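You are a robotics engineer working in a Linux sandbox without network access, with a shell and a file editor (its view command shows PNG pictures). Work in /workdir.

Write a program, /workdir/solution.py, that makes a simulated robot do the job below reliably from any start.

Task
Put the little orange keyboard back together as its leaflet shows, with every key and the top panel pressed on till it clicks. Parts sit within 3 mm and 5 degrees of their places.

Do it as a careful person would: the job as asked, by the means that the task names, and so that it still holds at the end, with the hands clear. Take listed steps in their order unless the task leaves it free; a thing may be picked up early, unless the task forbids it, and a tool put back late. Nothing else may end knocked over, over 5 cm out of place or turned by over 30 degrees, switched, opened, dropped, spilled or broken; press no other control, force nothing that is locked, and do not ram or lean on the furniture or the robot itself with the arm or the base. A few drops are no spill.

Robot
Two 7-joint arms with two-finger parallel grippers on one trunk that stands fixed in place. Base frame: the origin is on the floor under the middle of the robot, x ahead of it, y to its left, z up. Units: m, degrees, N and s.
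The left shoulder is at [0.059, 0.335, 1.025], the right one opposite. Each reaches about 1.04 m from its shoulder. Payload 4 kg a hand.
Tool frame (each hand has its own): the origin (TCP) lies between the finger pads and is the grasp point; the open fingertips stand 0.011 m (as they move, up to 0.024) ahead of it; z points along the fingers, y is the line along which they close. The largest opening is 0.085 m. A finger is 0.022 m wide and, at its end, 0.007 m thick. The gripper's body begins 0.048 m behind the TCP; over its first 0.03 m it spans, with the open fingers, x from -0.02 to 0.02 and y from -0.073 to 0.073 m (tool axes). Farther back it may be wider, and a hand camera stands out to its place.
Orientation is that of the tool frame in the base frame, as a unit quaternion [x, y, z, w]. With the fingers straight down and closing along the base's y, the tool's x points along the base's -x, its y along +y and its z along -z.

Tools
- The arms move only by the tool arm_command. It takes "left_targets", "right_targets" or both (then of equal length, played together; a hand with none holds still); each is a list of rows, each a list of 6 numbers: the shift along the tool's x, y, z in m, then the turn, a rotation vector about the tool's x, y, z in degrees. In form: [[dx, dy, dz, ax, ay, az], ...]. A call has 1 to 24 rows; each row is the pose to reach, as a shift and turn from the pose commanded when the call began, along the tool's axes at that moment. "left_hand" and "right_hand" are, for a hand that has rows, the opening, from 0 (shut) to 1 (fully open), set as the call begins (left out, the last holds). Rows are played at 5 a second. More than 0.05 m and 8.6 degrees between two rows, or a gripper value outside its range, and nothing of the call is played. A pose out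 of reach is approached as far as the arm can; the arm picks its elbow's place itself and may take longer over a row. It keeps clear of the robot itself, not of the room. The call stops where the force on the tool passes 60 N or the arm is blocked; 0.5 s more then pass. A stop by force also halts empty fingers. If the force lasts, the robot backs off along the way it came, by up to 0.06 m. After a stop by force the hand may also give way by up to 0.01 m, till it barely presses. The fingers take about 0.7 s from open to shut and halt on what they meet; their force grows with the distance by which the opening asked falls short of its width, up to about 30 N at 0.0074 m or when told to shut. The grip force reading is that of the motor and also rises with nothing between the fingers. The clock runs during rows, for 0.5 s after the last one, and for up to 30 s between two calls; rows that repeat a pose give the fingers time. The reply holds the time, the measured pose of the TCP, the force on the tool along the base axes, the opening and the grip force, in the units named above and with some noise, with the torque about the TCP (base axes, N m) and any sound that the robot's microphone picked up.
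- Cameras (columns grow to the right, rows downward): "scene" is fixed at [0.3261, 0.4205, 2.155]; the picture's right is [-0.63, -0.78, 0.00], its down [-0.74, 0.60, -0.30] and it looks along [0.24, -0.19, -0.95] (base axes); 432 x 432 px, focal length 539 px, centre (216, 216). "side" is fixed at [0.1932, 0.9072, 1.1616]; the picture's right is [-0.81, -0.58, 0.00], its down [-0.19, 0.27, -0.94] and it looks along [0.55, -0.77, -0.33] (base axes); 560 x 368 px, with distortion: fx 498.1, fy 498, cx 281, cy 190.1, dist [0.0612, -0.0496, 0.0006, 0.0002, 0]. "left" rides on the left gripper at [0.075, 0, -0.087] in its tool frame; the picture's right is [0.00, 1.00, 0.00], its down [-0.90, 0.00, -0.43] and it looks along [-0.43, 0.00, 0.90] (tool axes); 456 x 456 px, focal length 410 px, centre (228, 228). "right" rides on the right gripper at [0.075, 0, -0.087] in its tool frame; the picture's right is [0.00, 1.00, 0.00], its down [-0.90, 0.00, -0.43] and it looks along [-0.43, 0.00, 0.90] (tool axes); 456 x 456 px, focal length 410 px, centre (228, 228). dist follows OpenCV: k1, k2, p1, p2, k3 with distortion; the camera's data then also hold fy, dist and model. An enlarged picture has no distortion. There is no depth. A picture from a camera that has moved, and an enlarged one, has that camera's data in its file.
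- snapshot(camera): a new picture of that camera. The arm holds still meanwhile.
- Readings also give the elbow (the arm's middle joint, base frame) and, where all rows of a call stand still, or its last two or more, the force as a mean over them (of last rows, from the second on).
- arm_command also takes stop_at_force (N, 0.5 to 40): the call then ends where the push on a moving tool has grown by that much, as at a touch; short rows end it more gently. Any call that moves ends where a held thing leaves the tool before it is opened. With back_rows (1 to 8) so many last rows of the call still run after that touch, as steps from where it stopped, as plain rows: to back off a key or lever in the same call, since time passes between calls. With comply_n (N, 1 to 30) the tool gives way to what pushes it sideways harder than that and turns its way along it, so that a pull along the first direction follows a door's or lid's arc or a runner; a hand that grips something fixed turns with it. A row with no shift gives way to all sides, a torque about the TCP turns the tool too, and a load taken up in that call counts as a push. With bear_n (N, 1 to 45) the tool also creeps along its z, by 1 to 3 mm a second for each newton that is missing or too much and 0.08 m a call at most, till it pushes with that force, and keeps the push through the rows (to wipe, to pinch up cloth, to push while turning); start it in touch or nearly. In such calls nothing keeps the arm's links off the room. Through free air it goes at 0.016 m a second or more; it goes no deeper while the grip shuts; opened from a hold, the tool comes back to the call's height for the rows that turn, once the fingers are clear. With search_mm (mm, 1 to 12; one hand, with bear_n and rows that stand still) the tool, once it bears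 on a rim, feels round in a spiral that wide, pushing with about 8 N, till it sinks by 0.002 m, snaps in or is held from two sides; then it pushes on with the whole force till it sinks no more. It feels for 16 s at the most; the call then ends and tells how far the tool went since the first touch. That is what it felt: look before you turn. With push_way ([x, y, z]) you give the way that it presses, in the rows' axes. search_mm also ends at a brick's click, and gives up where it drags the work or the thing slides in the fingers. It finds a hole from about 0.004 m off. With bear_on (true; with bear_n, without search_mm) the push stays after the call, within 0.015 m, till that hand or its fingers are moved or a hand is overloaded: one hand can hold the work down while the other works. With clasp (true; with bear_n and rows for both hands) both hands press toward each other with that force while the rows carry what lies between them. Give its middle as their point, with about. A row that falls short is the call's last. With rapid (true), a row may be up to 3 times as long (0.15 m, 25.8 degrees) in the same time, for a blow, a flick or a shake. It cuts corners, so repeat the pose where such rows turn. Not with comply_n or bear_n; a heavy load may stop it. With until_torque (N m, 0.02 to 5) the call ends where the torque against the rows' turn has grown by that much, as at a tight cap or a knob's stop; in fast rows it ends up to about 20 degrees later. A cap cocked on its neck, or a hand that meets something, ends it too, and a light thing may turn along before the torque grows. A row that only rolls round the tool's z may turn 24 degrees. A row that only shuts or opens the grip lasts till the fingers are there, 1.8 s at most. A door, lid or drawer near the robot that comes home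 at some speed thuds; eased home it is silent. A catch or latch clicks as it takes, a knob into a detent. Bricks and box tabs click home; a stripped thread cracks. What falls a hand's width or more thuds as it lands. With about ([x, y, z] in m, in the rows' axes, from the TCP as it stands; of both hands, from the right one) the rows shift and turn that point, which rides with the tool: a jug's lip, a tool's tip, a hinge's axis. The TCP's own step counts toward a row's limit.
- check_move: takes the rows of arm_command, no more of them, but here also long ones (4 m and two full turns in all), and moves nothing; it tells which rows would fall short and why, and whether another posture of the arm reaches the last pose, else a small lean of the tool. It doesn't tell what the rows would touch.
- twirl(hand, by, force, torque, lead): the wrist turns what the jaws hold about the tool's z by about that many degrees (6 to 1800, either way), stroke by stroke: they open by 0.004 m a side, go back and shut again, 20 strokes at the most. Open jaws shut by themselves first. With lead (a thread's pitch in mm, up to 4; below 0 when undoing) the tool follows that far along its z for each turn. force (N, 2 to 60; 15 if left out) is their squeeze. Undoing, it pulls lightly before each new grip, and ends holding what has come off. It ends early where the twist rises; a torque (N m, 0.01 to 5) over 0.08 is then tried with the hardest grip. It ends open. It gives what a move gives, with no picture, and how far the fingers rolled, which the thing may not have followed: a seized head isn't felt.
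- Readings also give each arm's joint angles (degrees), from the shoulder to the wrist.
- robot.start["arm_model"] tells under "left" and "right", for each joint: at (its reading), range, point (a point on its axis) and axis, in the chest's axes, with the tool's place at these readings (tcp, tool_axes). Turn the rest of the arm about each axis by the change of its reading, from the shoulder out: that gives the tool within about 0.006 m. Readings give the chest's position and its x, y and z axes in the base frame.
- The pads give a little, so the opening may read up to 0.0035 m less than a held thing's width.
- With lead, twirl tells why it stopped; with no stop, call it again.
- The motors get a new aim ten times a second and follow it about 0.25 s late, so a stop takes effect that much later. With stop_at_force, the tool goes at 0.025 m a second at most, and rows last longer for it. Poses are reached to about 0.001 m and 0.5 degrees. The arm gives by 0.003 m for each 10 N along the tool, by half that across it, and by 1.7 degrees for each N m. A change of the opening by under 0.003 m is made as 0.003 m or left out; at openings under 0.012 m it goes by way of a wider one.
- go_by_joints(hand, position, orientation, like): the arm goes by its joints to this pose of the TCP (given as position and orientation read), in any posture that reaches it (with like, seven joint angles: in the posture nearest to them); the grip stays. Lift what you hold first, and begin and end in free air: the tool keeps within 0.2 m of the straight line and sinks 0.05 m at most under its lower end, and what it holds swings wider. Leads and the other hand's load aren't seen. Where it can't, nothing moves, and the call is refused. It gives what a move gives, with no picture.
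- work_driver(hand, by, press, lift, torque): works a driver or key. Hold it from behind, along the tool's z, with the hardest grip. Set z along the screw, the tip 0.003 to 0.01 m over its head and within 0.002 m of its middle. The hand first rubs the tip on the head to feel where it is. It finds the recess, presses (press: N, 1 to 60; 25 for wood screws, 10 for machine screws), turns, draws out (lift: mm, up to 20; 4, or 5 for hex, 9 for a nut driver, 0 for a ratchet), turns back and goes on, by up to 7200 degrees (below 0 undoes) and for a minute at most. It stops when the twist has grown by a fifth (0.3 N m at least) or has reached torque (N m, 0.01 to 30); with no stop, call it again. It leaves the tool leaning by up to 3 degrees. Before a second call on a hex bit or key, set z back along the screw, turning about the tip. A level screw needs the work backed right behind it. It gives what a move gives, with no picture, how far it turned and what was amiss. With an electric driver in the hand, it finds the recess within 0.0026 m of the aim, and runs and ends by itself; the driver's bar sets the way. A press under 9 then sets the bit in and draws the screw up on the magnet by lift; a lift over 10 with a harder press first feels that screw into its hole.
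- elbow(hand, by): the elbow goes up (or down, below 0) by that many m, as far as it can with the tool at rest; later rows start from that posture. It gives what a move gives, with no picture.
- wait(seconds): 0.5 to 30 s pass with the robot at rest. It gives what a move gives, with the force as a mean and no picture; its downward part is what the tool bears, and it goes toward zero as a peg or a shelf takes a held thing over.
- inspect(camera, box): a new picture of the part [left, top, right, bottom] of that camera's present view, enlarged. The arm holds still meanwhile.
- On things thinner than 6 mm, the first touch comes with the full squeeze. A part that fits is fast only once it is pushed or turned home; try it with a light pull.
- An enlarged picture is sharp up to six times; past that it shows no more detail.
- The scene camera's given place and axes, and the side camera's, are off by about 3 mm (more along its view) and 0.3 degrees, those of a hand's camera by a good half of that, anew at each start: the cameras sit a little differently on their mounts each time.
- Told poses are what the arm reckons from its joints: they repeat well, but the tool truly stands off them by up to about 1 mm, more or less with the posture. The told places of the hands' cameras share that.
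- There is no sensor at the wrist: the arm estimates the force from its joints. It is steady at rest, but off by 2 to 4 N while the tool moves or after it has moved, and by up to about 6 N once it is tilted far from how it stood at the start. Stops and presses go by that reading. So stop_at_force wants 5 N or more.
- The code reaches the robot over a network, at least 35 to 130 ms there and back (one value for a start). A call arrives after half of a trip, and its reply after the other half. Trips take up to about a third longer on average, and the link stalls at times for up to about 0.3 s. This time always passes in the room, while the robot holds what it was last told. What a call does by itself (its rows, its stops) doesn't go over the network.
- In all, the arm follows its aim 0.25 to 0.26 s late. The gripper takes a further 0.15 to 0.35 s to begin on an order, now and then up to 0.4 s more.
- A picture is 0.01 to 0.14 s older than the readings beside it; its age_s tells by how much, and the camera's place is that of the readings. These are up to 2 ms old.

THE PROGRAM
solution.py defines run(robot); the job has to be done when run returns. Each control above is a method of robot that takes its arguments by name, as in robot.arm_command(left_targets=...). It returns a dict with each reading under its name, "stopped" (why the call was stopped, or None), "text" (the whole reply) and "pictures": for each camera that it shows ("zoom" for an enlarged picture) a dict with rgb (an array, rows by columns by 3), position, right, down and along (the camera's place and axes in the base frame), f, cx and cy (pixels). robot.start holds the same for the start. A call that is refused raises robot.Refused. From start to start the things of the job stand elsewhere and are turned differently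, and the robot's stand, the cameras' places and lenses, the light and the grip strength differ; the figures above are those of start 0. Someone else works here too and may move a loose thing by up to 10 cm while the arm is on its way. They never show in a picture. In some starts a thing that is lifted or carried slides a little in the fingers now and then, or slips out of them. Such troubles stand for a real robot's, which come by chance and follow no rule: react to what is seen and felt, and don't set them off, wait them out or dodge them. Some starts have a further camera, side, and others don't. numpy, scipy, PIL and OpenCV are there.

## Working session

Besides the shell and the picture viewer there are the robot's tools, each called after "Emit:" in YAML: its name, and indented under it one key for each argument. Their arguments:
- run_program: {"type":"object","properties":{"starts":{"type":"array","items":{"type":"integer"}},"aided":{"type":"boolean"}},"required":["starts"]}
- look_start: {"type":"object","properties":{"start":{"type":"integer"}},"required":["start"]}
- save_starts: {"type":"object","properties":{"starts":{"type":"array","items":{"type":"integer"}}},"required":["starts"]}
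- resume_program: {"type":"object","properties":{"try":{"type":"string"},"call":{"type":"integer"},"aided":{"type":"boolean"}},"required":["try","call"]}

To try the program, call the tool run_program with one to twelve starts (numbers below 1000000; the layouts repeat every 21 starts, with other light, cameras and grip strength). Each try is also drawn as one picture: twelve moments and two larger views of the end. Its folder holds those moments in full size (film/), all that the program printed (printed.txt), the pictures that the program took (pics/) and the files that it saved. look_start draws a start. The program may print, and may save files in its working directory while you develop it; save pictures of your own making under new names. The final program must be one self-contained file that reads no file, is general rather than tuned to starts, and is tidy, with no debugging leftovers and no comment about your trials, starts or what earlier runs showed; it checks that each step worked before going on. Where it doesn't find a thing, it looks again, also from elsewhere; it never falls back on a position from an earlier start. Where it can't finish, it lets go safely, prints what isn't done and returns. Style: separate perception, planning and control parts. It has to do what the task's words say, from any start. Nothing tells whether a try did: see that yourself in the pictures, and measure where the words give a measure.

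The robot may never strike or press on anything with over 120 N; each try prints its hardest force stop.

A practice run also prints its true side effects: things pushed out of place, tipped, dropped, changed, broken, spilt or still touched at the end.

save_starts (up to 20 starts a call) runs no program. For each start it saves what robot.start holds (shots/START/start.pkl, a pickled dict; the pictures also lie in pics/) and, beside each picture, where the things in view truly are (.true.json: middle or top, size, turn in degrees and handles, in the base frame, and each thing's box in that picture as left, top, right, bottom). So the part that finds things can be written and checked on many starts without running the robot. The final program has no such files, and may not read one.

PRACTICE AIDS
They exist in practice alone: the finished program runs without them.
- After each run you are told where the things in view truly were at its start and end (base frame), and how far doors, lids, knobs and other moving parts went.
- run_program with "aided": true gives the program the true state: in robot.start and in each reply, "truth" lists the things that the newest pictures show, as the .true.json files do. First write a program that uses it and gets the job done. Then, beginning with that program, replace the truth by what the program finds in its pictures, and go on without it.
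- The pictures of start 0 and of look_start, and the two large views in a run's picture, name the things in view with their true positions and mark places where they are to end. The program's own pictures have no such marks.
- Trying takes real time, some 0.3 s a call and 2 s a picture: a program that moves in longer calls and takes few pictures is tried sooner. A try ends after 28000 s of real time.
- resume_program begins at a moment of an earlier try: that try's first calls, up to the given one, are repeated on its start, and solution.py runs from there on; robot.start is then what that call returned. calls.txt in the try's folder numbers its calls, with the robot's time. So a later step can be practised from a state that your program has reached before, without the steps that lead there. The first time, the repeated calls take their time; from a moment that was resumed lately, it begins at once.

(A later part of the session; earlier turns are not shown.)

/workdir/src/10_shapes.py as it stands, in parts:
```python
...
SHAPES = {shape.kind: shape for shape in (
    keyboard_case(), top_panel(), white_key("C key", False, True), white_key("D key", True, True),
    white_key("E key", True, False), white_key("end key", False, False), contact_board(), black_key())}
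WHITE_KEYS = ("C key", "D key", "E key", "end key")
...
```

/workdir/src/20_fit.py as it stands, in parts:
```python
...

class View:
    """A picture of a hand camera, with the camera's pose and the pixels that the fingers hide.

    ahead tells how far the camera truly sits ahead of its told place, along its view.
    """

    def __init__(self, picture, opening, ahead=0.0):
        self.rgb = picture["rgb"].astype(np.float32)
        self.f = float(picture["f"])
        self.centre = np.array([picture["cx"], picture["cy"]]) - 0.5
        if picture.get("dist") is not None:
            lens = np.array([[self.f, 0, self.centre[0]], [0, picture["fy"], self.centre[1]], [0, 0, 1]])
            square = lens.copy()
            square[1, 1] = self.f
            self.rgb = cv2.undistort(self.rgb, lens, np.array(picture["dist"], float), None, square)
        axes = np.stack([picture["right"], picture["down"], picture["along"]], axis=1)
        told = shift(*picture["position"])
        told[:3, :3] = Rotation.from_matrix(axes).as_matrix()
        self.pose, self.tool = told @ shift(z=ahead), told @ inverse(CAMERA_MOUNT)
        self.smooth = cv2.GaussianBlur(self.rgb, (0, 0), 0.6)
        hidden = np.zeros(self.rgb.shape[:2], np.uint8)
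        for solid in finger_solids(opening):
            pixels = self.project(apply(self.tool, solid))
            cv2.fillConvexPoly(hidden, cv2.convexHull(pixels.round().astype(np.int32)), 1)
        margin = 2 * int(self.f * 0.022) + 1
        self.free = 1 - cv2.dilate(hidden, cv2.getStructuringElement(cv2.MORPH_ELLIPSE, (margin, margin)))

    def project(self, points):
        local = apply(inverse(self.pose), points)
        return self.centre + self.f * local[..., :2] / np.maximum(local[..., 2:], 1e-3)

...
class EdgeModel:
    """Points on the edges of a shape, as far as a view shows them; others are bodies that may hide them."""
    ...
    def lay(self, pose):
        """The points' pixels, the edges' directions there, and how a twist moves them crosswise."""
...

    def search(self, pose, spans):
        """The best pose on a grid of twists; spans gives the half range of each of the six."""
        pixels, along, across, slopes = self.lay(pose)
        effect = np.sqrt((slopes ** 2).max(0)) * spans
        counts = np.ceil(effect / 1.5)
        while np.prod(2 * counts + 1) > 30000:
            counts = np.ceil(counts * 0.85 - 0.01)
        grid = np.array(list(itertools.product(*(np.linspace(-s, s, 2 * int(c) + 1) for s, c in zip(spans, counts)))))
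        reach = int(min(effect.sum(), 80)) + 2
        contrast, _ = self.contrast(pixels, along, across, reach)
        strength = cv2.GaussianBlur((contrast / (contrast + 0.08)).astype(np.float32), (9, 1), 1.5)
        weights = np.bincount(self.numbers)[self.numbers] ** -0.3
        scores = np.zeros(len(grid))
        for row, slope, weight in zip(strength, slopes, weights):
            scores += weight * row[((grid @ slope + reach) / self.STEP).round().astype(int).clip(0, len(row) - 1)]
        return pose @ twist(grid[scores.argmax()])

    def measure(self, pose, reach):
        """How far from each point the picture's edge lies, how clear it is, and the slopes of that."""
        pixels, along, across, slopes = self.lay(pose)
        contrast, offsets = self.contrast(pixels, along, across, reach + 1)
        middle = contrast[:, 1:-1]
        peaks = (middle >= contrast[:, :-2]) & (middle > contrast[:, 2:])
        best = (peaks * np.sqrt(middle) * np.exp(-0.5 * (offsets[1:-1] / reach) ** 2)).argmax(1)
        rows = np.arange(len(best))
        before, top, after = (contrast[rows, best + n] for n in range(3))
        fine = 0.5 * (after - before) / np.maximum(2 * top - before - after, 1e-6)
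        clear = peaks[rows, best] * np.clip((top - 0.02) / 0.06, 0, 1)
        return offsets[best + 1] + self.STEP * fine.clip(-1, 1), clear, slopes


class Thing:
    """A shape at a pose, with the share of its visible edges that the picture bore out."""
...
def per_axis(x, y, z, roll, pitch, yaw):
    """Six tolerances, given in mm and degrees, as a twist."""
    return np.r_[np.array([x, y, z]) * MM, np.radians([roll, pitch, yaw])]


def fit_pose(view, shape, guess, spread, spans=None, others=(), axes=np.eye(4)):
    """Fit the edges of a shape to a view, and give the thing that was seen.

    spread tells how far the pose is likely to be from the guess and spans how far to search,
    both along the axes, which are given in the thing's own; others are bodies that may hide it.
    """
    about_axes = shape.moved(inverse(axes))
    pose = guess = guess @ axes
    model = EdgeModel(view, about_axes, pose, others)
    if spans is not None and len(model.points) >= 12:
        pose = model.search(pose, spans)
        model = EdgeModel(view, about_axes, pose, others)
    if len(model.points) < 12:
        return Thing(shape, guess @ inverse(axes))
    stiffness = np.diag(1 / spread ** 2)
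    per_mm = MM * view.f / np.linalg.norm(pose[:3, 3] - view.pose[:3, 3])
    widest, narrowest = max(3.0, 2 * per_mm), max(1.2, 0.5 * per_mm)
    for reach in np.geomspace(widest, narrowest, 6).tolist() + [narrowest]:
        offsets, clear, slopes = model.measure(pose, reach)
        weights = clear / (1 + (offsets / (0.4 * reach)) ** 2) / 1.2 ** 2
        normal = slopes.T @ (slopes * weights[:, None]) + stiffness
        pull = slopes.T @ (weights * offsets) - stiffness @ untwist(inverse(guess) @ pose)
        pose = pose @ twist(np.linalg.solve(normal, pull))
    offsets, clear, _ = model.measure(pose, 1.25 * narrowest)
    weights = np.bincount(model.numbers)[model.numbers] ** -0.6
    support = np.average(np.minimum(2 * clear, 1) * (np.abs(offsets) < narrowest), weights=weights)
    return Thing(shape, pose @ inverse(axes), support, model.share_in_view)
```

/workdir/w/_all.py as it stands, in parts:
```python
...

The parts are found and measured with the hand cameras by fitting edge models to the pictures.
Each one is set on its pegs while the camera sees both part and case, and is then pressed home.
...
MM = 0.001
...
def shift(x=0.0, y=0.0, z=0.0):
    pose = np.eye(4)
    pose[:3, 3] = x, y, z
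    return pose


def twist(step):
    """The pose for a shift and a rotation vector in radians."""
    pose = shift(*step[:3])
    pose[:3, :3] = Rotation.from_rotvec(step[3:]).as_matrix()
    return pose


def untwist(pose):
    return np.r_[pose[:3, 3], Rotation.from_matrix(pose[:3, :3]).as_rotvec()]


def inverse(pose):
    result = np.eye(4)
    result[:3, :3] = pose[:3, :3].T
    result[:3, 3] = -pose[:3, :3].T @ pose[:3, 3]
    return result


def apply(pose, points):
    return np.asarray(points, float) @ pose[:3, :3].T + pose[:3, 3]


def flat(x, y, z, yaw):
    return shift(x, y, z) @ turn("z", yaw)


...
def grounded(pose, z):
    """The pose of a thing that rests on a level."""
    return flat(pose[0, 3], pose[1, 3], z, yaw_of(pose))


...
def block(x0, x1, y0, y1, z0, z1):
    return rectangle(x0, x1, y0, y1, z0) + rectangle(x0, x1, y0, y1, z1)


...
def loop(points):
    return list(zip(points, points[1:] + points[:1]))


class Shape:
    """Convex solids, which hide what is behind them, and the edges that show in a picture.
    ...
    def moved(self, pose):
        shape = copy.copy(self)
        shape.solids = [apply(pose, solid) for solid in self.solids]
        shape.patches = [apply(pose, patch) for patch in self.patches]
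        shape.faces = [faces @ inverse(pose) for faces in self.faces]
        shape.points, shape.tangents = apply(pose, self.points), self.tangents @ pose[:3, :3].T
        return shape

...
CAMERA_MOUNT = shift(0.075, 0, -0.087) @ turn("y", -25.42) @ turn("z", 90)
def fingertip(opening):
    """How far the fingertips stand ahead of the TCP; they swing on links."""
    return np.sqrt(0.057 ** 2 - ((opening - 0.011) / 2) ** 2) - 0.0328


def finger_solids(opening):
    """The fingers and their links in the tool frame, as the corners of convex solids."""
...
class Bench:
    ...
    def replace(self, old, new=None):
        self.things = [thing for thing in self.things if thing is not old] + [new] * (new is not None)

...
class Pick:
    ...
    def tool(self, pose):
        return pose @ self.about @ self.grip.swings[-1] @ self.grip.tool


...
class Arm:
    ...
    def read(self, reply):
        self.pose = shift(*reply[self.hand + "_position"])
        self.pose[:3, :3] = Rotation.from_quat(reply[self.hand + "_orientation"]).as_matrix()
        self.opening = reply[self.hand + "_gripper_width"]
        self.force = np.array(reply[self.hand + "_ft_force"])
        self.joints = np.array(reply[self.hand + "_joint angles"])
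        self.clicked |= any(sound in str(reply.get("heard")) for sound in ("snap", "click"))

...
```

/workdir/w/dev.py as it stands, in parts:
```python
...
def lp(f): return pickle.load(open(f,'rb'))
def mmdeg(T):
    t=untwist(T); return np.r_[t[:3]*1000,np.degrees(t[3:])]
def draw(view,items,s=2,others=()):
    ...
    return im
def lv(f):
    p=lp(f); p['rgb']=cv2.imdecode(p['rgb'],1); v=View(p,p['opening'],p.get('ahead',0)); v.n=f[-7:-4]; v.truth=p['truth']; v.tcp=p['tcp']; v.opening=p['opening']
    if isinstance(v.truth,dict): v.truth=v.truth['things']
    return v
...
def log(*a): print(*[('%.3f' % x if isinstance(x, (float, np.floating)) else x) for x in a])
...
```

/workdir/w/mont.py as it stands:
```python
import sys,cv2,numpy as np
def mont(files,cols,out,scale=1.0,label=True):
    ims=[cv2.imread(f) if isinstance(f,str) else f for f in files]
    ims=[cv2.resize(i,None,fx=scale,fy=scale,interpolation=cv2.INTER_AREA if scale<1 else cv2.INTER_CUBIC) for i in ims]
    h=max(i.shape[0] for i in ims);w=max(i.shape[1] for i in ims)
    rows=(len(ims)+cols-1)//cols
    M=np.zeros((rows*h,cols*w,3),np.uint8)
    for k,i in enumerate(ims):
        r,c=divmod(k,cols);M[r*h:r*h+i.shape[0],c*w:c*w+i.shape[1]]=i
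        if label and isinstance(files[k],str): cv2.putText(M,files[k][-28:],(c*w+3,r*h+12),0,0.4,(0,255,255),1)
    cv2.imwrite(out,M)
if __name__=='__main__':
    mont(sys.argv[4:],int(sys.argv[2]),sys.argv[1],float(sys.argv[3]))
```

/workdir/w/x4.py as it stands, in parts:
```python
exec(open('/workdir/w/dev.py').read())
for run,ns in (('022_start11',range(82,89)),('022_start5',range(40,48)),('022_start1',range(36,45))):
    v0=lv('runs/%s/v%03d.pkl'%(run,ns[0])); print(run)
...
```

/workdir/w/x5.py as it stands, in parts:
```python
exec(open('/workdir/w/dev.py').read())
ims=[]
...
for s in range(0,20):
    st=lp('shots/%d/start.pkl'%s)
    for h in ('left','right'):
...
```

View /workdir/w/a.png

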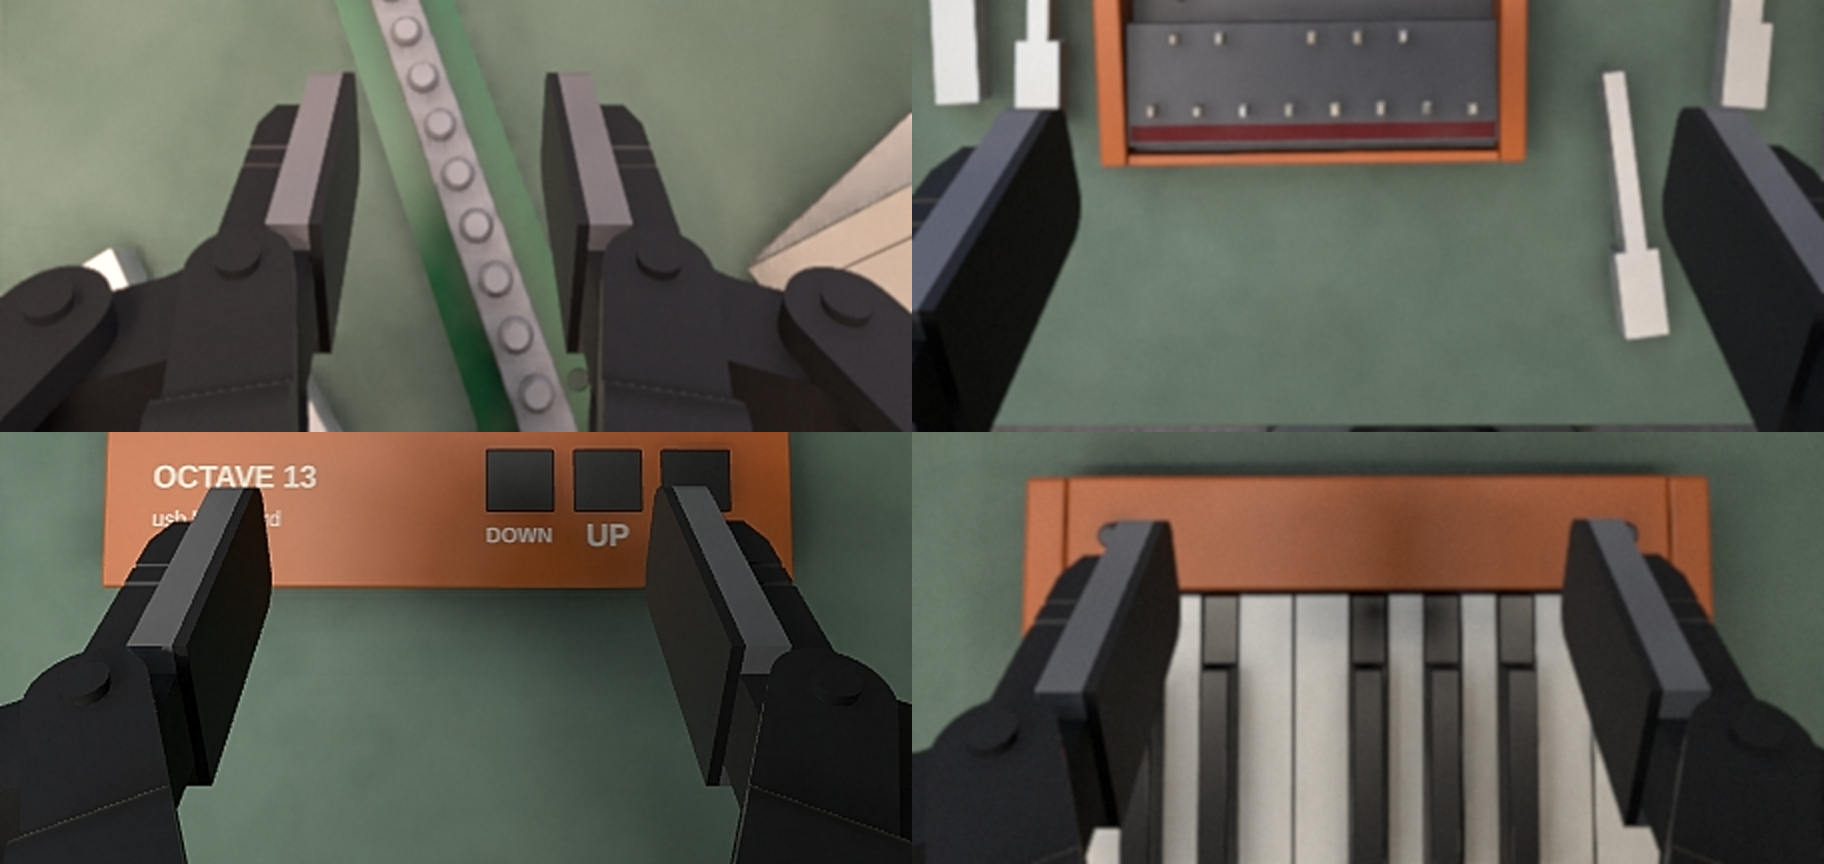

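```bash
cd /workdir; python3 - <<'E'
p='/workdir/src/20_fit.py'; s=open(p).read()
old=s[s.index("class View:"):s.index("    def project(self, points):")]
new='''class View:
    """A picture of a hand camera, with the camera's pose and the pixels that the fingers hide."""

    def __init__(self, picture, tool, mount, opening):
        self.tool, self.pose, self.opening = tool, tool @ mount, opening
        self.rgb = picture["rgb"].astype(np.float32)
        self.f = float(picture["f"])
        self.centre = np.array([picture["cx"], picture["cy"]]) - 0.5
        if picture.get("dist") is not None:
            lens = np.array([[self.f, 0, self.centre[0]], [0, picture["fy"], self.centre[1]], [0, 0, 1]])
            square = lens.copy()
            square[1, 1] = self.f
            self.rgb = cv2.undistort(self.rgb, lens, np.array(picture["dist"], float), None, square)
        self.smooth = cv2.GaussianBlur(self.rgb, (0, 0), 0.6)
        hidden = np.zeros(self.rgb.shape[:2], np.uint8)
        for solid in finger_solids(opening):
            pixels = self.project(apply(tool, solid))
            cv2.fillConvexPoly(hidden, cv2.convexHull(pixels.round().astype(np.int32)), 1)
        margin = 2 * int(self.f * 0.01) + 1
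        self.free = 1 - cv2.dilate(hidden, cv2.getStructuringElement(cv2.MORPH_ELLIPSE, (margin, margin)))

'''
s=s.replace(old,new)
old=s[s.index("    def search(self, pose, spans):"):s.index("    def measure(self, pose, reach):")]
new='''    def search(self, pose, spans, most=4):
        """The best distinct poses on a grid of twists; spans gives the half range of each of the six."""
        pixels, along, across, slopes = self.lay(pose)
        effect = np.sqrt((slopes ** 2).max(0)) * spans
        counts = np.ceil(effect / 1.5)
        while np.prod(2 * counts + 1) > 30000:
            counts = np.ceil(counts * 0.85 - 0.01)
        grid = np.array(list(itertools.product(*(np.linspace(-s, s, 2 * int(c) + 1) for s, c in zip(spans, counts)))))
        reach, cell = int(min(effect.sum(), 80)) + 2, max((effect / np.maximum(counts, 1)).max(), 1.5)
        contrast, _ = self.contrast(pixels, along, across, reach)
        strength = cv2.GaussianBlur((contrast / (contrast + 0.08)).astype(np.float32), (0, 1), cell)
        weights = np.bincount(self.numbers)[self.numbers] ** -0.3
        scores = np.zeros(len(grid))
        for row, slope, weight in zip(strength, slopes, weights):
            scores += weight * row[((grid @ slope + reach) / self.STEP).round().astype(int).clip(0, len(row) - 1)]
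        poses, enough = [], 0.8 * scores.max()
        while len(poses) < most and scores.max() >= enough:
            best = grid[scores.argmax()]
            poses.append(pose @ twist(best))
            moments = slopes.T @ (slopes * weights[:, None]) / weights.sum()
            scores[(((grid - best) @ moments) * (grid - best)).sum(1) < (1.5 * cell) ** 2] = -1
        return poses

'''
s=s.replace(old,new)
old=s[s.index("def fit_pose("):]
new='''def refine(view, shape, pose, guess, spread, others):
    """Draw a shape's edges onto those of the picture, starting from a pose, held lightly to the guess."""
    model = EdgeModel(view, shape, pose, others)
    if len(model.points) < 12:
        return Thing(shape, pose)
    stiffness = np.diag(1 / spread ** 2)
    per_mm = MM * view.f / np.linalg.norm(pose[:3, 3] - view.pose[:3, 3])
    widest, narrowest = max(3.0, 1.3 * per_mm), max(1.2, 0.5 * per_mm)
    for reach in np.geomspace(widest, narrowest, 6).tolist() + [narrowest]:
        offsets, clear, slopes = model.measure(pose, reach)
        weights = clear / (1 + (offsets / (0.4 * reach)) ** 2) / 1.2 ** 2
        normal = slopes.T @ (slopes * weights[:, None]) + stiffness
        pull = slopes.T @ (weights * offsets) - stiffness @ untwist(inverse(guess) @ pose)
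        pose = pose @ twist(np.linalg.solve(normal, pull))
    offsets, clear, _ = model.measure(pose, 1.25 * narrowest)
    weights = np.bincount(model.numbers)[model.numbers] ** -0.6
    support = np.average(np.minimum(2 * clear, 1) * (np.abs(offsets) < narrowest), weights=weights)
    return Thing(shape, pose, support, model.share_in_view)


def fit_pose(view, shape, guess, spread, spans=None, others=(), axes=np.eye(4)):
    """Fit the edges of a shape to a view, and give the thing that was seen.

    spread tells how far the pose is likely to be from the guess and spans how far to search,
    both along the axes, which are given in the thing's own; others are bodies that may hide it.
    """
    about_axes, guess = shape.moved(inverse(axes)), guess @ axes
    starts = [guess]
    if spans is not None:
        model = EdgeModel(view, about_axes, guess, others)
        starts = model.search(guess, spans) if len(model.points) >= 12 else starts
    fits = [refine(view, about_axes, start, guess, spread, others) for start in starts]
    best = fits[np.argmax([fit.support - 0.01 * rank for rank, fit in enumerate(fits)])]
    return Thing(shape, best.pose @ inverse(axes), best.support, best.share_in_view)
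'''
s=s.replace(old,new)
open(p,'w').write(s)
p='/workdir/w/dev.py'; s=open(p).read()
s=s.replace("v=View(p,p['opening'],p.get('ahead',0));","v=View(p,p['tcp'],p.get('mount',CAMERA_MOUNT@shift(z=p.get('ahead',0))) if mount is None else mount,p['opening']);").replace("def lv(f):","def lv(f,mount=None):")
open(p,'w').write(s)
E
cat > w/x6.py <<'E'
exec(open('/workdir/w/dev.py').read())
def pads(opening,q):
    a,b,c,L,t,hw=q
    tip,inner=fingertip(opening)/MM+t,opening/MM/2
    solids=[];edges=[]
    for side in (-1,1):
        ya,yb,yc=side*(inner+a),side*(inner+b),side*(inner+c)
        solids.append(block(-hw,hw,ya,yc,tip-L,tip))
        face=[(hw,yb,tip),(hw,yc,tip),(hw,yc,tip-L),(hw,yb,tip-L)]
        edges+=loop(face)+[((hw,ya,tip),(-hw,ya,tip)),((-hw,ya,tip),(-hw,ya,tip-L))]
    return Shape('pads',solids,edges,'grey',[],spacing=2.5)
if __name__=='__main__':
  q=np.array([0,1.3,6.5,37.5,0,11.])
  ims=[]
  for run,n in (('022_start2',8),('022_start8',1),('022_start1',158),('022_start5',142)):
    v=lv('runs/%s/v%03d.pkl'%(run,n),CAMERA_MOUNT); v.free[:]=1
    s=fit_pose(v,pads(v.opening,q),v.tool,per_axis(5,5,5,.05,.05,.05),per_axis(6,6,9,0,0,0)); print(mmdeg(inverse(v.tool)@s.pose),s.support)
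    ims.append(draw(v,[(s.shape,s.pose)],s=2)[480:])
  mont(ims,2,'w/a.png',1)
E
rm -f w/a.png; python3 w/x6.py
```

```text
[-3.66 -0.88  1.59  0.   -0.    0.01] 0.8437634606163081
[ 1.4   0.62 -3.01  0.02 -0.   -0.01] 0.7924350174823007
[ 1.81  0.36  1.93 -0.   -0.   -0.  ] 0.8913980345857918
[-1.9   0.53 -1.    0.02 -0.   -0.01] 0.8545876541244986
```

View /workdir/w/a.png

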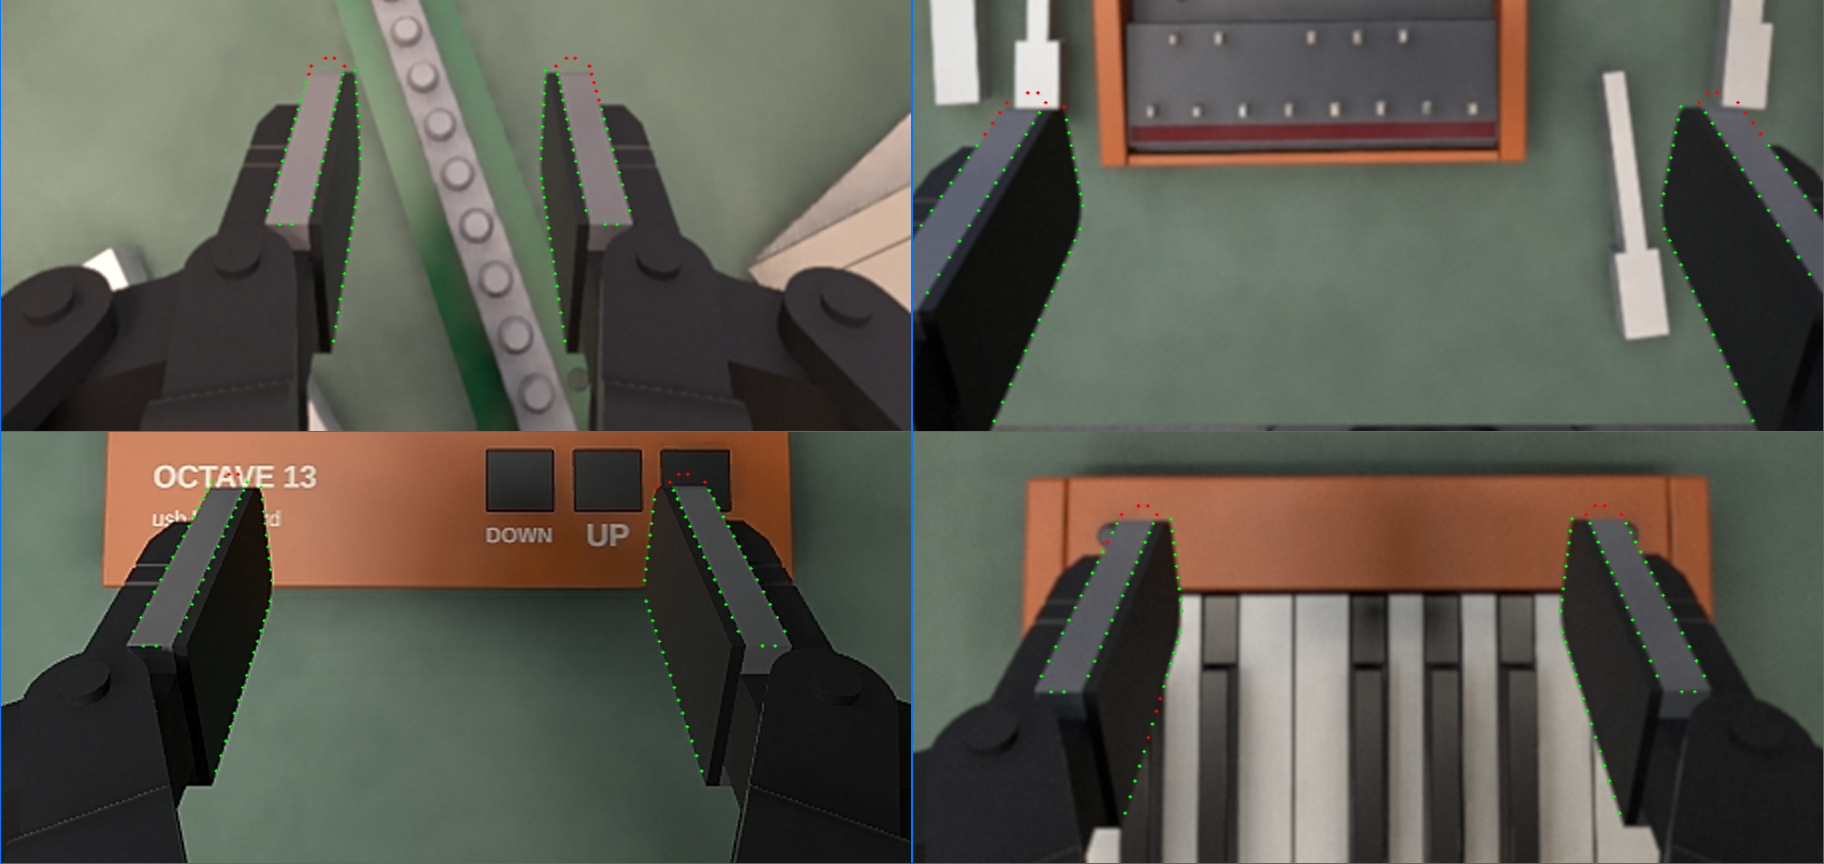

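```bash
cd /workdir; cat > w/x6.py <<'E'
exec(open('/workdir/w/dev.py').read())
def pads(opening,q):
    a,b,c,L,t1,t2,hw=q
    tip,inner=fingertip(opening)/MM,opening/MM/2
    solids=[];edges=[]
    for side in (-1,1):
        ya,yb,yc=side*(inner+a),side*(inner+b),side*(inner+c)
        solids.append(block(-9,9,ya+side,yc-side,tip-30,tip-5))
        edges+=[((hw,y,tip-5),(hw,y,tip-32)) for y in (yb,yc)]+[((hw,yb,tip-z),(hw,yc,tip-z)) for z in (t1,L)]
        edges+=[((8,ya,tip-t2),(-8,ya,tip-t2)),((-hw,ya,tip-5),(-hw,ya,tip-32))]
    return Shape('pads',solids,edges,'grey',[],spacing=2.0)
q=np.array([0,1.3,6.5,37.5,2.5,0,11.])
cams={}
for run in ('022_start1','022_start2','022_start4','022_start5','022_start8','022_start11','021_start3'):
    log_=open('runs/%s/log.txt'%run).read(); import re
    free=set(map(int,re.findall(r'(?:again|survey|at place) (\d+)',log_)))
    for n in sorted(free):
        if not os.path.exists('runs/%s/v%03d.pkl'%(run,n)): continue
        v=lv('runs/%s/v%03d.pkl'%(run,n),CAMERA_MOUNT); v.free[:]=1
        T=lp('runs/%s/v%03d.pkl'%(run,n))
        hand=None
        for l in open('runs/%s/trace.txt'%run):
            w=l.replace('[',' ').replace(']',' ').split()
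            if np.abs(np.array(w[2:5],float)-v.tcp[:3,3]*1000).max()<0.6: hand=w[1]
        key=(run,hand); cams.setdefault(key,[])
        if sum(abs(u.opening-v.opening)<0.004 for u in cams[key])<3: cams[key].append(v)
for s in range(20):
    st=lp('shots/%d/start.pkl'%s)
    for h in ('left','right'):
        T=shift(*st[h+'_position']); T[:3,:3]=Rotation.from_quat(st[h+'_orientation']).as_matrix()
        v=View(st['pictures'][h],T,CAMERA_MOUNT,st[h+'_gripper_width']); v.free[:]=1; cams[('s%d'%s,h[0])]=[v]
SP=per_axis(5,5,5,.02,.02,.02)
for it in range(4):
    A=np.eye(7)*0.01; B=np.zeros(7); res={}
    for key,vs in cams.items():
        fits=[fit_pose(v,pads(v.opening,q),v.tool,SP,per_axis(7,6,10,0,0,0)) for v in vs]
        d=np.array([(inverse(v.tool)@f.pose)[:3,3] for v,f in zip(vs,fits)]); res[key]=(d*1000,[f.support for f in fits],[v.opening*1000 for v in vs])
        m=np.median(d,axis=0); N=np.eye(10)*0; r=np.zeros(10)
        for v,f in zip(vs,fits):
            if f.support<0.6: continue
            sh=pads(v.opening,q); P=v.tool@shift(*m); em=EdgeModel(v,sh,P); o,c,S=em.measure(P,2.5)
            idx=[np.argmin(np.linalg.norm(sh.points-p,axis=1)) for p in em.points]
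            D=[(pads(v.opening,q+np.eye(7)[i]*.002).points-sh.points)/.002 if len(pads(v.opening,q+np.eye(7)[i]*.002).points)==len(sh.points) else (sh.points-pads(v.opening,q-np.eye(7)[i]*.002).points)/.002 for i in range(7)]
            J=np.hstack([np.stack([(S[:,:3]*dd[idx]).sum(1) for dd in D],1),S[:,:3]*MM]); w=c/(1+(o/1)**2)/6
            N+=J.T@(J*w[:,None]); r+=J.T@(w*o)
        N[7:,7:]+=np.eye(3)/2.5**2; r[7:]-=m*1000/2.5**2
        Ni=np.linalg.inv(N[7:,7:]); A+=N[:7,:7]-N[:7,7:]@Ni@N[7:,:7]; B+=r[:7]-N[:7,7:]@Ni@r[7:]
    q=q+np.linalg.solve(A,B); print(q, np.sqrt(np.diag(np.linalg.inv(A))))
R=CAMERA_MOUNT[:3,:3]
for key,(d,s,o) in res.items():
    if len(d)>1:
        print(key,'cam',-np.median(d,0)@R)
        print('    ',' '.join('%d:%s%.2f'%(oo,str((x-np.median(d,0)).round(1)),ss) for oo,x,ss in sorted(zip(o,d,s),key=lambda t:t[0])[::2]))
D=np.array([-d[0]@R for k,(d,s,o) in res.items() if len(d)==1]); print(D.mean(0),D.std(0),np.round([s[0] for k,(d,s,o) in res.items() if len(d)==1],2))
for k in ('s1','s2','s4','s5','s8','s11','s3'): print(k,-res[(k,'l')][0][0]@R,-res[(k,'r')][0][0]@R)
E
python3 w/x6.py
```

```text
[ 0.03  1.51  6.64 36.82  2.17 -0.83 10.91] [0.02 0.02 0.03 0.35 0.35 0.35 0.04]
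[ 0.05  1.54  6.66 36.6   2.4  -0.93 10.92] [0.02 0.02 0.02 0.35 0.35 0.35 0.03]
[ 0.05  1.55  6.66 36.53  2.45 -0.95 10.91] [0.02 0.02 0.02 0.35 0.35 0.35 0.03]
[ 0.05  1.55  6.67 36.51  2.47 -0.95 10.91] [0.02 0.02 0.02 0.35 0.35 0.35 0.03]
('022_start1', 'l') cam [-0.34 -0.48  3.64]
     22:[ 0.5  0.  -0.6]0.97 28:[-0.5 -0.   0.6]0.96 33:[-0.2  0.   0.3]1.00 67:[-0.1 -0.   0.3]0.98 85:[ 0.1 -0.1 -0.1]1.00
('022_start1', 'r') cam [-0.36  2.07  0.15]
     21:[ 0.3 -0.  -1.3]0.96 21:[ 0.5 -0.  -1.8]0.96 33:[ 0.2  0.  -0.3]1.00 60:[-0.4 -0.   0.6]0.99 85:[-0.1  0.   0.1]1.00
('022_start2', 'l') cam [ 0.92 -3.32 -3.64]
     30:[ 0.3  0.  -1.8]0.91 31:[-0.5  0.   0.4]0.94 85:[ 0. -0.  0.]0.96
('022_start2', 'r') cam [-1.02  0.04 -0.96]
     85:[-0.  0. -0.]1.00
('022_start4', 'l') cam [-0.34  0.22 -4.31]
     21:[-0.1 -0.  -0.1]0.93 22:[ 0.1  0.  -0.3]0.96 85:[-0.  0.  0.]0.99 85:[0.  0.  0.1]0.99
('022_start4', 'r') cam [-0.27 -0.34  0.14]
     22:[-0.2 -0.  -0.6]0.92 85:[-0.  0.  0.]0.92 85:[0.1 0.  0. ]1.00
('022_start5', 'l') cam [-0.53 -2.7   0.58]
     21:[-0. -0. -0.]1.00 30:[ 0.4 -0.  -0.4]0.89 33:[ 0.2 -0.  -0.2]0.91 60:[-0.   0.   0.1]0.97 85:[ 0.2  0.  -0.2]0.99 85:[ 0.2  0.  -0.1]0.94
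('022_start5', 'r') cam [ 0.67 -1.04  0.95]
     21:[-0.3  0.   0.2]0.97 22:[ 0.5  0.  -1.7]0.91 33:[ 0.1 -0.  -0.3]1.00 85:[-0.  -0.1  0.2]0.99 85:[ 0.1 -0.1  0. ]1.00
('022_start8', 'l') cam [-0.63 -0.62  3.58]
     22:[-0.2  0.   0.2]0.97 26:[ 0.1  0.  -0. ]0.94 33:[ 0.  -0.   0.1]0.99 60:[-0.1 -0.   0.2]0.96 67:[ 0.2  0.  -0.1]0.96 85:[ 0.2 -0.  -0.2]0.96
('022_start8', 'r') cam [ 2.77 -0.93 -1.73]
     21:[ 0.3  0.  -0.6]0.90 22:[ 0.1 -0.  -0.4]0.94 33:[ 0.3  0.  -0.5]0.90 60:[-0.4 -0.   0.4]0.93 85:[ 0.  0. -0.]1.00
('022_start11', 'l') cam [ 0.45  0.45 -0.48]
     21:[ 0.2 -0.  -0.4]0.96 28:[ 0.2  0.  -0.2]0.93 38:[-0.1 -0.   0.1]0.97 85:[0.  0.  0.1]0.99
('022_start11', 'r') cam [-1.06 -1.58  0.23]
     22:[ 0.  -0.  -0.2]0.99 22:[ 0.2 -0.  -0.4]0.96 85:[-0.1  0.   0.1]0.99 85:[0. 0. 0.]1.00
('021_start3', 'l') cam [-0.26 -1.23 -3.94]
     22:[-0.6  0.   0.5]0.98 33:[ 0.   0.  -0.2]0.97 33:[-0.2  0.   0.1]0.97 59:[ 0.2 -0.  -0.4]0.98 67:[ 0. -0. -0.]0.99 85:[-0. -0.  0.]1.00
('021_start3', 'r') cam [-0.52  1.4  -3.82]
     21:[-0.1 -0.  -0.2]0.94 22:[-0.2 -0.   0.1]0.95 33:[ 0.3 -0.  -0.6]1.00 60:[-0.3  0.   0.3]1.00 85:[ 0.   0.1 -0. ]0.99
[-0.02 -0.34 -0.03] [1.05 1.04 2.32] [1.   1.   1.   1.   0.93 1.   1.   1.   0.99 0.98 1.   1.   0.98 1.   0.99 1.   1.   1.   1.   1.   1.   0.98 1.   0.97 0.99 1.   1.   1.   1.   0.98 1.   1.   1.
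 1.   1.   0.97 1.   0.96 1.   1.  ]
s1 [-0.27 -0.46  3.76] [-0.4   2.09 -0.1 ]
s2 [ 0.93 -3.36 -3.61] [-1.04  0.12 -1.1 ]
s4 [-0.35  0.21 -4.29] [-0.3  -0.29  0.02]
s5 [-0.56 -2.6   0.76] [ 0.72 -1.02  0.84]
s8 [-0.63 -0.54  3.9 ] [ 2.75 -0.93 -1.76]
s11 [ 0.38  0.44 -0.49] [-1.09 -1.55 -0.05]
s3 [-0.24 -1.23 -3.97] [-0.59  1.41 -3.79]
```

```bash
cd /workdir; python3 - <<'E'
p='/workdir/src/10_shapes.py'; s=open(p).read()
s+='''

def finger_pads(opening):
    """The edges of the two pads that a hand's camera sees, in the tool frame."""
    tip, inner, half = fingertip(opening) / MM + TIPOFF, opening / MM / 2, 10.9
    solids, edges = [], []
    for side in (-1, 1):
        face, seam, back = side * (inner + 0.05), side * (inner + 1.55), side * (inner + 6.67)
        solids.append(block(-9, 9, face + side, back - side, tip - 30, tip - 6))
        edges += [((x, y, tip - 6), (x, y, tip - 33)) for x, y in ((half, seam), (half, back), (-half, face))]
        edges += [((half, seam, z), (half, back, z)) for z in (tip - 3.4, tip - 37.45)]
        edges.append(((8, face, tip), (-8, face, tip)))
    return Shape("pads", solids, edges, "grey", [], spacing=2.0)
TIPOFF = 0.0
'''
open(p,'w').write(s)
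p='/workdir/src/20_fit.py'; s=open(p).read()
s+='''

def true_mount(picture, tool, opening):
    """Where a camera sits on its hand: the told place, corrected by where the finger pads show in a picture."""
    told = shift(*picture["position"])
    told[:3, :3] = Rotation.from_matrix(np.transpose([picture["right"], picture["down"], picture["along"]])).as_matrix()
    mount = inverse(tool) @ told
    view = View(picture, tool, mount, opening)
    view.free[:] = 1
    pads = fit_pose(view, finger_pads(opening), tool, per_axis(5, 5, 5, 0.02, 0.02, 0.02), per_axis(7, 6, 10, 0, 0, 0))
    return (inverse(pads.pose) @ view.pose, True) if pads.support > 0.8 else (mount, False)
'''
open(p,'w').write(s)
open('/workdir/w/dev.py','a').write('''
import functools,re
@functools.lru_cache(None)
def mounts(start):
    st=lp('/workdir/shots/%d/start.pkl'%start); out={}
    for h in ('left','right'):
        T=shift(*st[h+'_position']); T[:3,:3]=Rotation.from_quat(st[h+'_orientation']).as_matrix()
        m=true_mount(st['pictures'][h],T,st[h+'_gripper_width']); out[h[0]]=m[0] if isinstance(m,tuple) else m
    return out
@functools.lru_cache(None)
def _tr(run):
    W=[l.replace('[',' ').replace(']',' ').split() for l in open('/workdir/runs/%s/trace.txt'%run)]
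    return [w[1] for w in W],np.array([w[2:5] for w in W],float)
def lvc(run,n):
    f='/workdir/runs/%s/v%03d.pkl'%(run,n); p=lp(f)
    if 'mount' in p: return lv(f)
    H,P=_tr(run); h=H[np.abs(P-p['tcp'][:3,3]*1000).max(1).argmin()]
    v=lv(f,mounts(int(run.split('start')[1]))[h]); v.hand=h; return v
''')
E
cat > w/x7.py <<'E'
exec(open('/workdir/w/dev.py').read())
from collections import defaultdict
Z=defaultdict(list)
for run in ('022_start1','022_start2','022_start4','022_start5','022_start8','022_start11'):
    cur=None
    for l in open('runs/%s/log.txt'%run):
        m=re.match(r'take (.*?) \[(.*?)\] (\S+)',l)
        if m: cur=(m[1],flat(*np.array(m[2].split(),float)/1000,float(m[3]))); continue
        m=re.match(r' +(again|between) (\d+) ',l)
        if m and cur and 'None' not in l:
            v=lvc(run,int(m[2])); P=grounded(cur[1],0.74)
            s=fit_pose(v,SHAPES[cur[0]],P,per_axis(5,5,5,.05,.05,2),per_axis(6,6,5,0,0,1))
            if s.support>0.85: Z[(cur[0] if cur[0] not in WHITE_KEYS else 'white',m[1])].append(s.pose[2,3]*1000-740)
for k,z in Z.items(): print(k,len(z),'%.2f %.2f'%(np.median(z),np.std(z)))
E
python3 w/x7.py
```

```text
('board', 'again') 8 -0.48 0.28
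('board', 'between') 8 -0.28 0.35
('black key', 'again') 28 -0.33 0.54
('black key', 'between') 28 -0.51 2.46
('white', 'again') 35 0.04 0.49
('white', 'between') 34 -0.01 0.39
('panel', 'again') 2 -1.10 0.47
('panel', 'between') 1 -0.99 0.00
```

```bash
cd /workdir; grep -E "^(take|survey|stray|drag)" runs/022_start4/log.txt | cut -c1-150; echo; awk '/at place 141/,0' runs/022_start5/log.txt | cut -c1-150 | head -24; awk '$1>620 && $1<665' runs/022_start5/trace.txt; echo; for s in 8 11; do awk '/^table left/,/TROUBLE/' runs/022_start$s/log.txt | cut -c1-150; grep -m3 "set_opening take" runs/022_start$s/trace.txt; done; grep -A3 -E "^drag" runs/022_start8/log.txt | cut -c1-140
```

```text
survey 1 0.740 0.080 ['board', 'black key', 'black key', 'black key', 'black key', 'black key', 'C key', 'C key', 'D key', 'D key', 'D key', 'E key', 
survey 2 0.740 0.280 ['black key', 'black key', 'black key', 'black key', 'black key', 'C key', 'C key', 'D key', 'D key', 'D key', 'E key', 'E key', 
survey 3 0.740 0.480 ['black key', 'black key', 'black key', 'black key', 'black key', 'C key', 'C key', 'D key', 'D key', 'D key', 'E key', 'E key', 
survey 4 0.740 -0.120 ['black key', 'black key', 'black key', 'black key', 'black key']
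survey 5 0.740 -0.320 []
take board [854.11 329.35 739.77] -84.582 left cost 1.250 skew 25 [-20.    0.    3.2] room 13.645
take black key [712.21 477.01 739.77] -4.298 left cost 0.000 skew 0 [-28.   0.  14.] room 20.000
stray 18 black key [714.4  476.95 796.06] []
take black key [710.09 477.53 740.14] -3.558 left cost 0.000 skew 0 [-28.   0.  14.] room 19.873
take black key [597.93 475.05 739.47] -1.551 left cost 0.000 skew 0 [-28.   0.  14.] room 20.000
take black key [ 627.34 -283.26  739.77] -6.592 right cost 0.000 skew 0 [-28.   0.  14.] room 10.651
take black key [ 618.93 -362.57  739.77] -15.670 right cost 0.000 skew 0 [-28.   0.  14.] room 20.000

   at place 141 [ 0.13 -0.09  0.74  0.1   1.06  0.19] 1.000
drag case left [[-16. -16.   0.]]
   again 142 case ('case', array([ 0.23, -0.62, -0.84,  0.35, -0.16, -0.07]), np.float64(0.77))
      ! 640.500 None stopped in row 1 (left hand): the force on the tool changed by as much []
     drag [4.1 3.  8.7] [785.42  68.1  777.12]
TROUBLE no panel can be taken
drag case left [[-16.  -8.   0.]]
   again 144 case ('case', array([-0.27, -0.22, -0.77, -0.05,  0.02,  0.02]), np.float64(0.73))
      ! 655.900 None stopped in row 1 (left hand): the force on the tool changed by as much []
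     drag [5.5 2.7 8. ] [784.05  74.78 777.02]
TROUBLE no panel can be taken
drag case left [[-16.  -8.   0.]]
   again 146 case ('case', array([-0.25, -0.75, -0.85,  0.03,  0.04, -0.05]), np.float64(0.71))
      ! 670.600 None stopped in row 1 (left hand): the force on the tool changed by as much []
     drag [4.2 0.9 7.9] [783.21  73.43 777.14]
TROUBLE no panel can be taken
drag case left [[-16.   0.   0.]]
   again 148 case ('case', array([-0.16, -0.53, -0.89, -0.03,  0.05, -0.01]), np.float64(0.73))
      ! 683.500 None stopped in row 1 (left hand): the force on the tool changed by as much []
     drag [6.7 0.6 7.3] [783.11  82.3  777.44]
TROUBLE no panel can be taken
drag case left [[-16.   0.   0.]]
   again 150 case ('case', array([-0.02, -0.53, -0.57,  0.08, -0.  ,  0.03]), np.float64(0.7))
      ! 696.700 None stopped in row 1 (left hand): the force on the tool changed by as much []
 620.9 l [660   2 816] yaw -1 w 0.0 J [ 56  54  38  84 -29  25 -14] E [ 26   5 127] F [0 1 2] travel press_home
 622.6 l [660   1 803] yaw 0 w 0.0 J [ 56  55  36  85 -30  23 -14] E [ 26   5 126] F [1 1 1] touch_down press_home persist
 623.4 l [659   1 802] yaw -1 w 0.0 J [ 56  55  36  85 -30  23 -14] E [ 26   5 126] F [0 1 5] nudge touch_down press_home
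 624.1 l [659   1 802] yaw 0 w 0.0 J [ 56  55  36  85 -30  22 -13] E [ 26   5 126] F [1 1 7] nudge bear press
 624.9 l [659   1 802] yaw 0 w 0.0 J [ 56  55  36  86 -30  22 -13] E [ 26   5 126] F [-1  2 15] nudge bear press
 625.7 l [659   1 802] yaw 0 w 0.0 J [ 56  55  36  86 -30  21 -13] E [ 26   5 126] F [-2  2 22] nudge bear press
 626.4 l [659   1 802] yaw 0 w 0.0 J [ 56  54  35  87 -30  20 -13] E [ 26   5 127] F [ 0  2 28] nudge bear press
 627.6 l [659   1 802] yaw 0 w 0.0 J [ 56  54  35  87 -30  18 -13] E [ 26   5 127] F [-3  4 44] nudge bear press
 629.5 l [661   1 805] yaw -1 w 0.0 J [ 56  55  37  84 -29  24 -14] E [ 26   5 126] F [1 0 0] nudge lift_off press_home
 631.6 l [660   1 849] yaw -1 w 0.0 J [ 57  51  39  83 -27  29 -15] E [ 24   6 128] F [0 0 2] rise_to travel look_down
 633.0 l [678   0 889] yaw 0 w 85.3 J [ 54  51  40  72 -25  44 -17] E [ 26   7 129] F [0 0 0] travel look_down inspect
 635.2 l [798  82 927] yaw 0 w 60.5 J [ 38  55  38  56 -28  48  -7] E [ 34  12 126] F [0 0 1] travel slide bring_case_within_reach
 636.0 l [798  82 929] yaw -1 w 60.5 J [ 37  55  38  55 -28  48  -6] E [ 34  12 126] F [0 0 1] travel slide bring_case_within_reach
 638.6 l [797  81 819] yaw -1 w 60.5 J [ 37  61  33  62 -30  35  -5] E [ 36  11 122] F [0 0 0] slide bring_case_within_reach choose
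 640.5 l [798  80 799] yaw -1 w 60.5 J [ 36  63  32  62 -30  33  -5] E [ 37  11 121] F [1 1 1] touch_down slide bring_case_within_reach
 641.3 l [798  80 799] yaw -1 w 60.5 J [ 37  63  32  62 -30  33  -5] E [ 37  11 121] F [0 1 3] nudge touch_down slide
 642.5 l [785  68 799] yaw -1 w 60.9 J [ 39  62  33  65 -30  31  -6] E [ 35  10 122] F [4 3 9] nudge bear drag
 644.4 l [789  62 828] yaw -1 w 60.5 J [ 39  61  34  62 -28  36  -7] E [ 35  10 123] F [ 1  0 -1] nudge lift_off slide
 645.9 l [790  62 850] yaw -1 w 60.5 J [ 39  59  35  60 -28  39  -8] E [ 35  11 124] F [1 1 0] rise_to travel look_down
 647.9 l [682  68 990] yaw 0 w 85.3 J [ 50  41  42  71 -21  52 -12] E [ 25  12 134] F [0 1 0] travel look_down slide
 648.6 l [683  71 989] yaw 0 w 85.3 J [ 49  41  41  71 -22  52 -11] E [ 25  12 134] F [-1  0  1] travel look_down slide
 652.2 l [797  81 928] yaw -1 w 60.5 J [ 37  55  36  55 -26  48  -8] E [ 34  13 127] F [0 0 0] travel slide bring_case_within_reach
 654.1 l [796  80 818] yaw -1 w 60.5 J [ 37  61  33  63 -30  34  -4] E [ 36  11 122] F [2 0 0] slide bring_case_within_reach choose
 655.9 l [797  80 799] yaw -1 w 60.5 J [ 37  63  33  63 -31  32  -4] E [ 36  11 121] F [0 0 1] touch_down slide bring_case_within_reach
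 656.9 l [797  80 799] yaw -1 w 60.5 J [ 37  63  32  63 -31  32  -4] E [ 36  11 121] F [2 0 2] nudge touch_down slide
 658.1 l [784  75 798] yaw -1 w 60.9 J [ 39  61  32  67 -31  29  -4] E [ 35  10 122] F [6 3 8] nudge bear drag
 659.3 l [789  70 828] yaw -1 w 60.5 J [ 38  60  34  63 -29  35  -6] E [ 35  11 123] F [0 1 2] nudge lift_off slide
 660.0 l [788  69 849] yaw -1 w 60.5 J [ 39  59  34  62 -28  37  -6] E [ 35  11 124] F [0 0 0] rise_to travel look_down
 662.0 l [682  76 991] yaw 0 w 85.3 J [ 49  41  42  72 -22  52 -10] E [ 25  12 134] F [0 0 1] travel look_down slide
 662.8 l [682  77 988] yaw 0 w 85.3 J [ 49  41  42  72 -22  52 -10] E [ 25  13 134] F [ 0 -1  2] travel look_down slide

table left 739.893 739.793 [0.62 0.26 0.77]
   camera 8 [ 0.25 -0.83  2.17  0.12  0.37 -0.02] 0.826
take board [889.81 382.42 739.89] -77.262 left cost 1.500 skew 30 [-20.    0.    3.2] room 11.745
   again 9 board ('board', array([ 0.04, -0.23,  0.02,  0.02,  0.02,  0.1 ]), np.float64(0.97))
   between 10 True [ 0.6   0.41 -0.42 -0.19 -0.03  0.12] [ 0.23 -0.32  0.68 -0.05  0.2   0.05] 0.965
   gripped 11 [ 0.31 -2.02  0.43  0.02 -0.04  0.94] 0.189
stray 12 board [889.6  382.33 739.91] []
TROUBLE the grip on the board failed
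 100.3 l [880 408 773] yaw -47 w 13.6 J [-18  80  10  29 -59  63  90] E [ 45  46 109] F [-1  1  2] set_opening take persist
 122.1 l [881 409 769] yaw -47 w 13.1 J [-17  81  12  28 -61  63  90] E [ 46  46 109] F [-2  2  0] set_opening take persist
 156.0 l [750 353 780] yaw -10 w 11.3 J [-22  56 -25  96 -38  -8  64] E [ 38  47 126] F [-2  2 -1] set_opening take persist
table left 740.011 739.625 [0.6  0.22 0.77]
   camera 7 [ 0.66 -0.28 -2.06 -0.1   0.43 -0.07] 0.894
take board [858.97 324.52 740.01] -86.615 left cost 1.750 skew -35 [-20.    0.    3.2] room 18.793
   again 8 board ('board', array([ 0.74, -0.64,  0.45, -0.03, -0.01,  0.03]), np.float64(0.98))
   between 9 True [-0.13 -0.52  0.29  0.09 -0.07 -0.  ] [-0.28 -0.1   0.42 -0.12 -0.08 -0.02] 0.945
   gripped 10 [-5.41  3.44 -1.59 -0.04  0.05  0.32] 0.142
stray 11 board [858.37 323.74 740.46] []
TROUBLE the grip on the board failed
  92.8 l [856 296 773] yaw 58 w 13.9 J [ 19  81   6  27  42  67 -93] E [ 45  20 109] F [-4 -1  0] set_opening take persist
 115.0 l [854 296 769] yaw 55 w 13.2 J [ 20  78   8  35  42  60 -93] E [ 45  20 111] F [-1  0 -3] set_opening take persist
 150.2 l [675 474 780] yaw 0 w 10.9 J [ -5  50  20 109  54 -29 -46] E [ 38  36 130] F [-4  1 -4] set_opening take persist
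drag case left [[-24.   0.   0.]]
   again 187 case ('case', array([ 0.06, -0.46, -0.92,  0.12, -0.01, -0.06]), np.float64(0.79))
      ! 839.900 None stopped in row 1 (left hand): the force on the tool changed by as much []
     drag [2.6 1.8 9.5] [788.76 112.77 777.08]
drag panel right [[-160.   80.    0.]]
   again 189 panel ('panel', array([-0.57, -0.36,  0.28, -0.04, -0.01,  0.03]), np.float64(1.0))
      ! 858.000 None stopped in row 1 (right hand): the force on the tool changed by as muc []
     drag [2.4 1.2 8.4] [ 704.02 -136.26  756.98]
```

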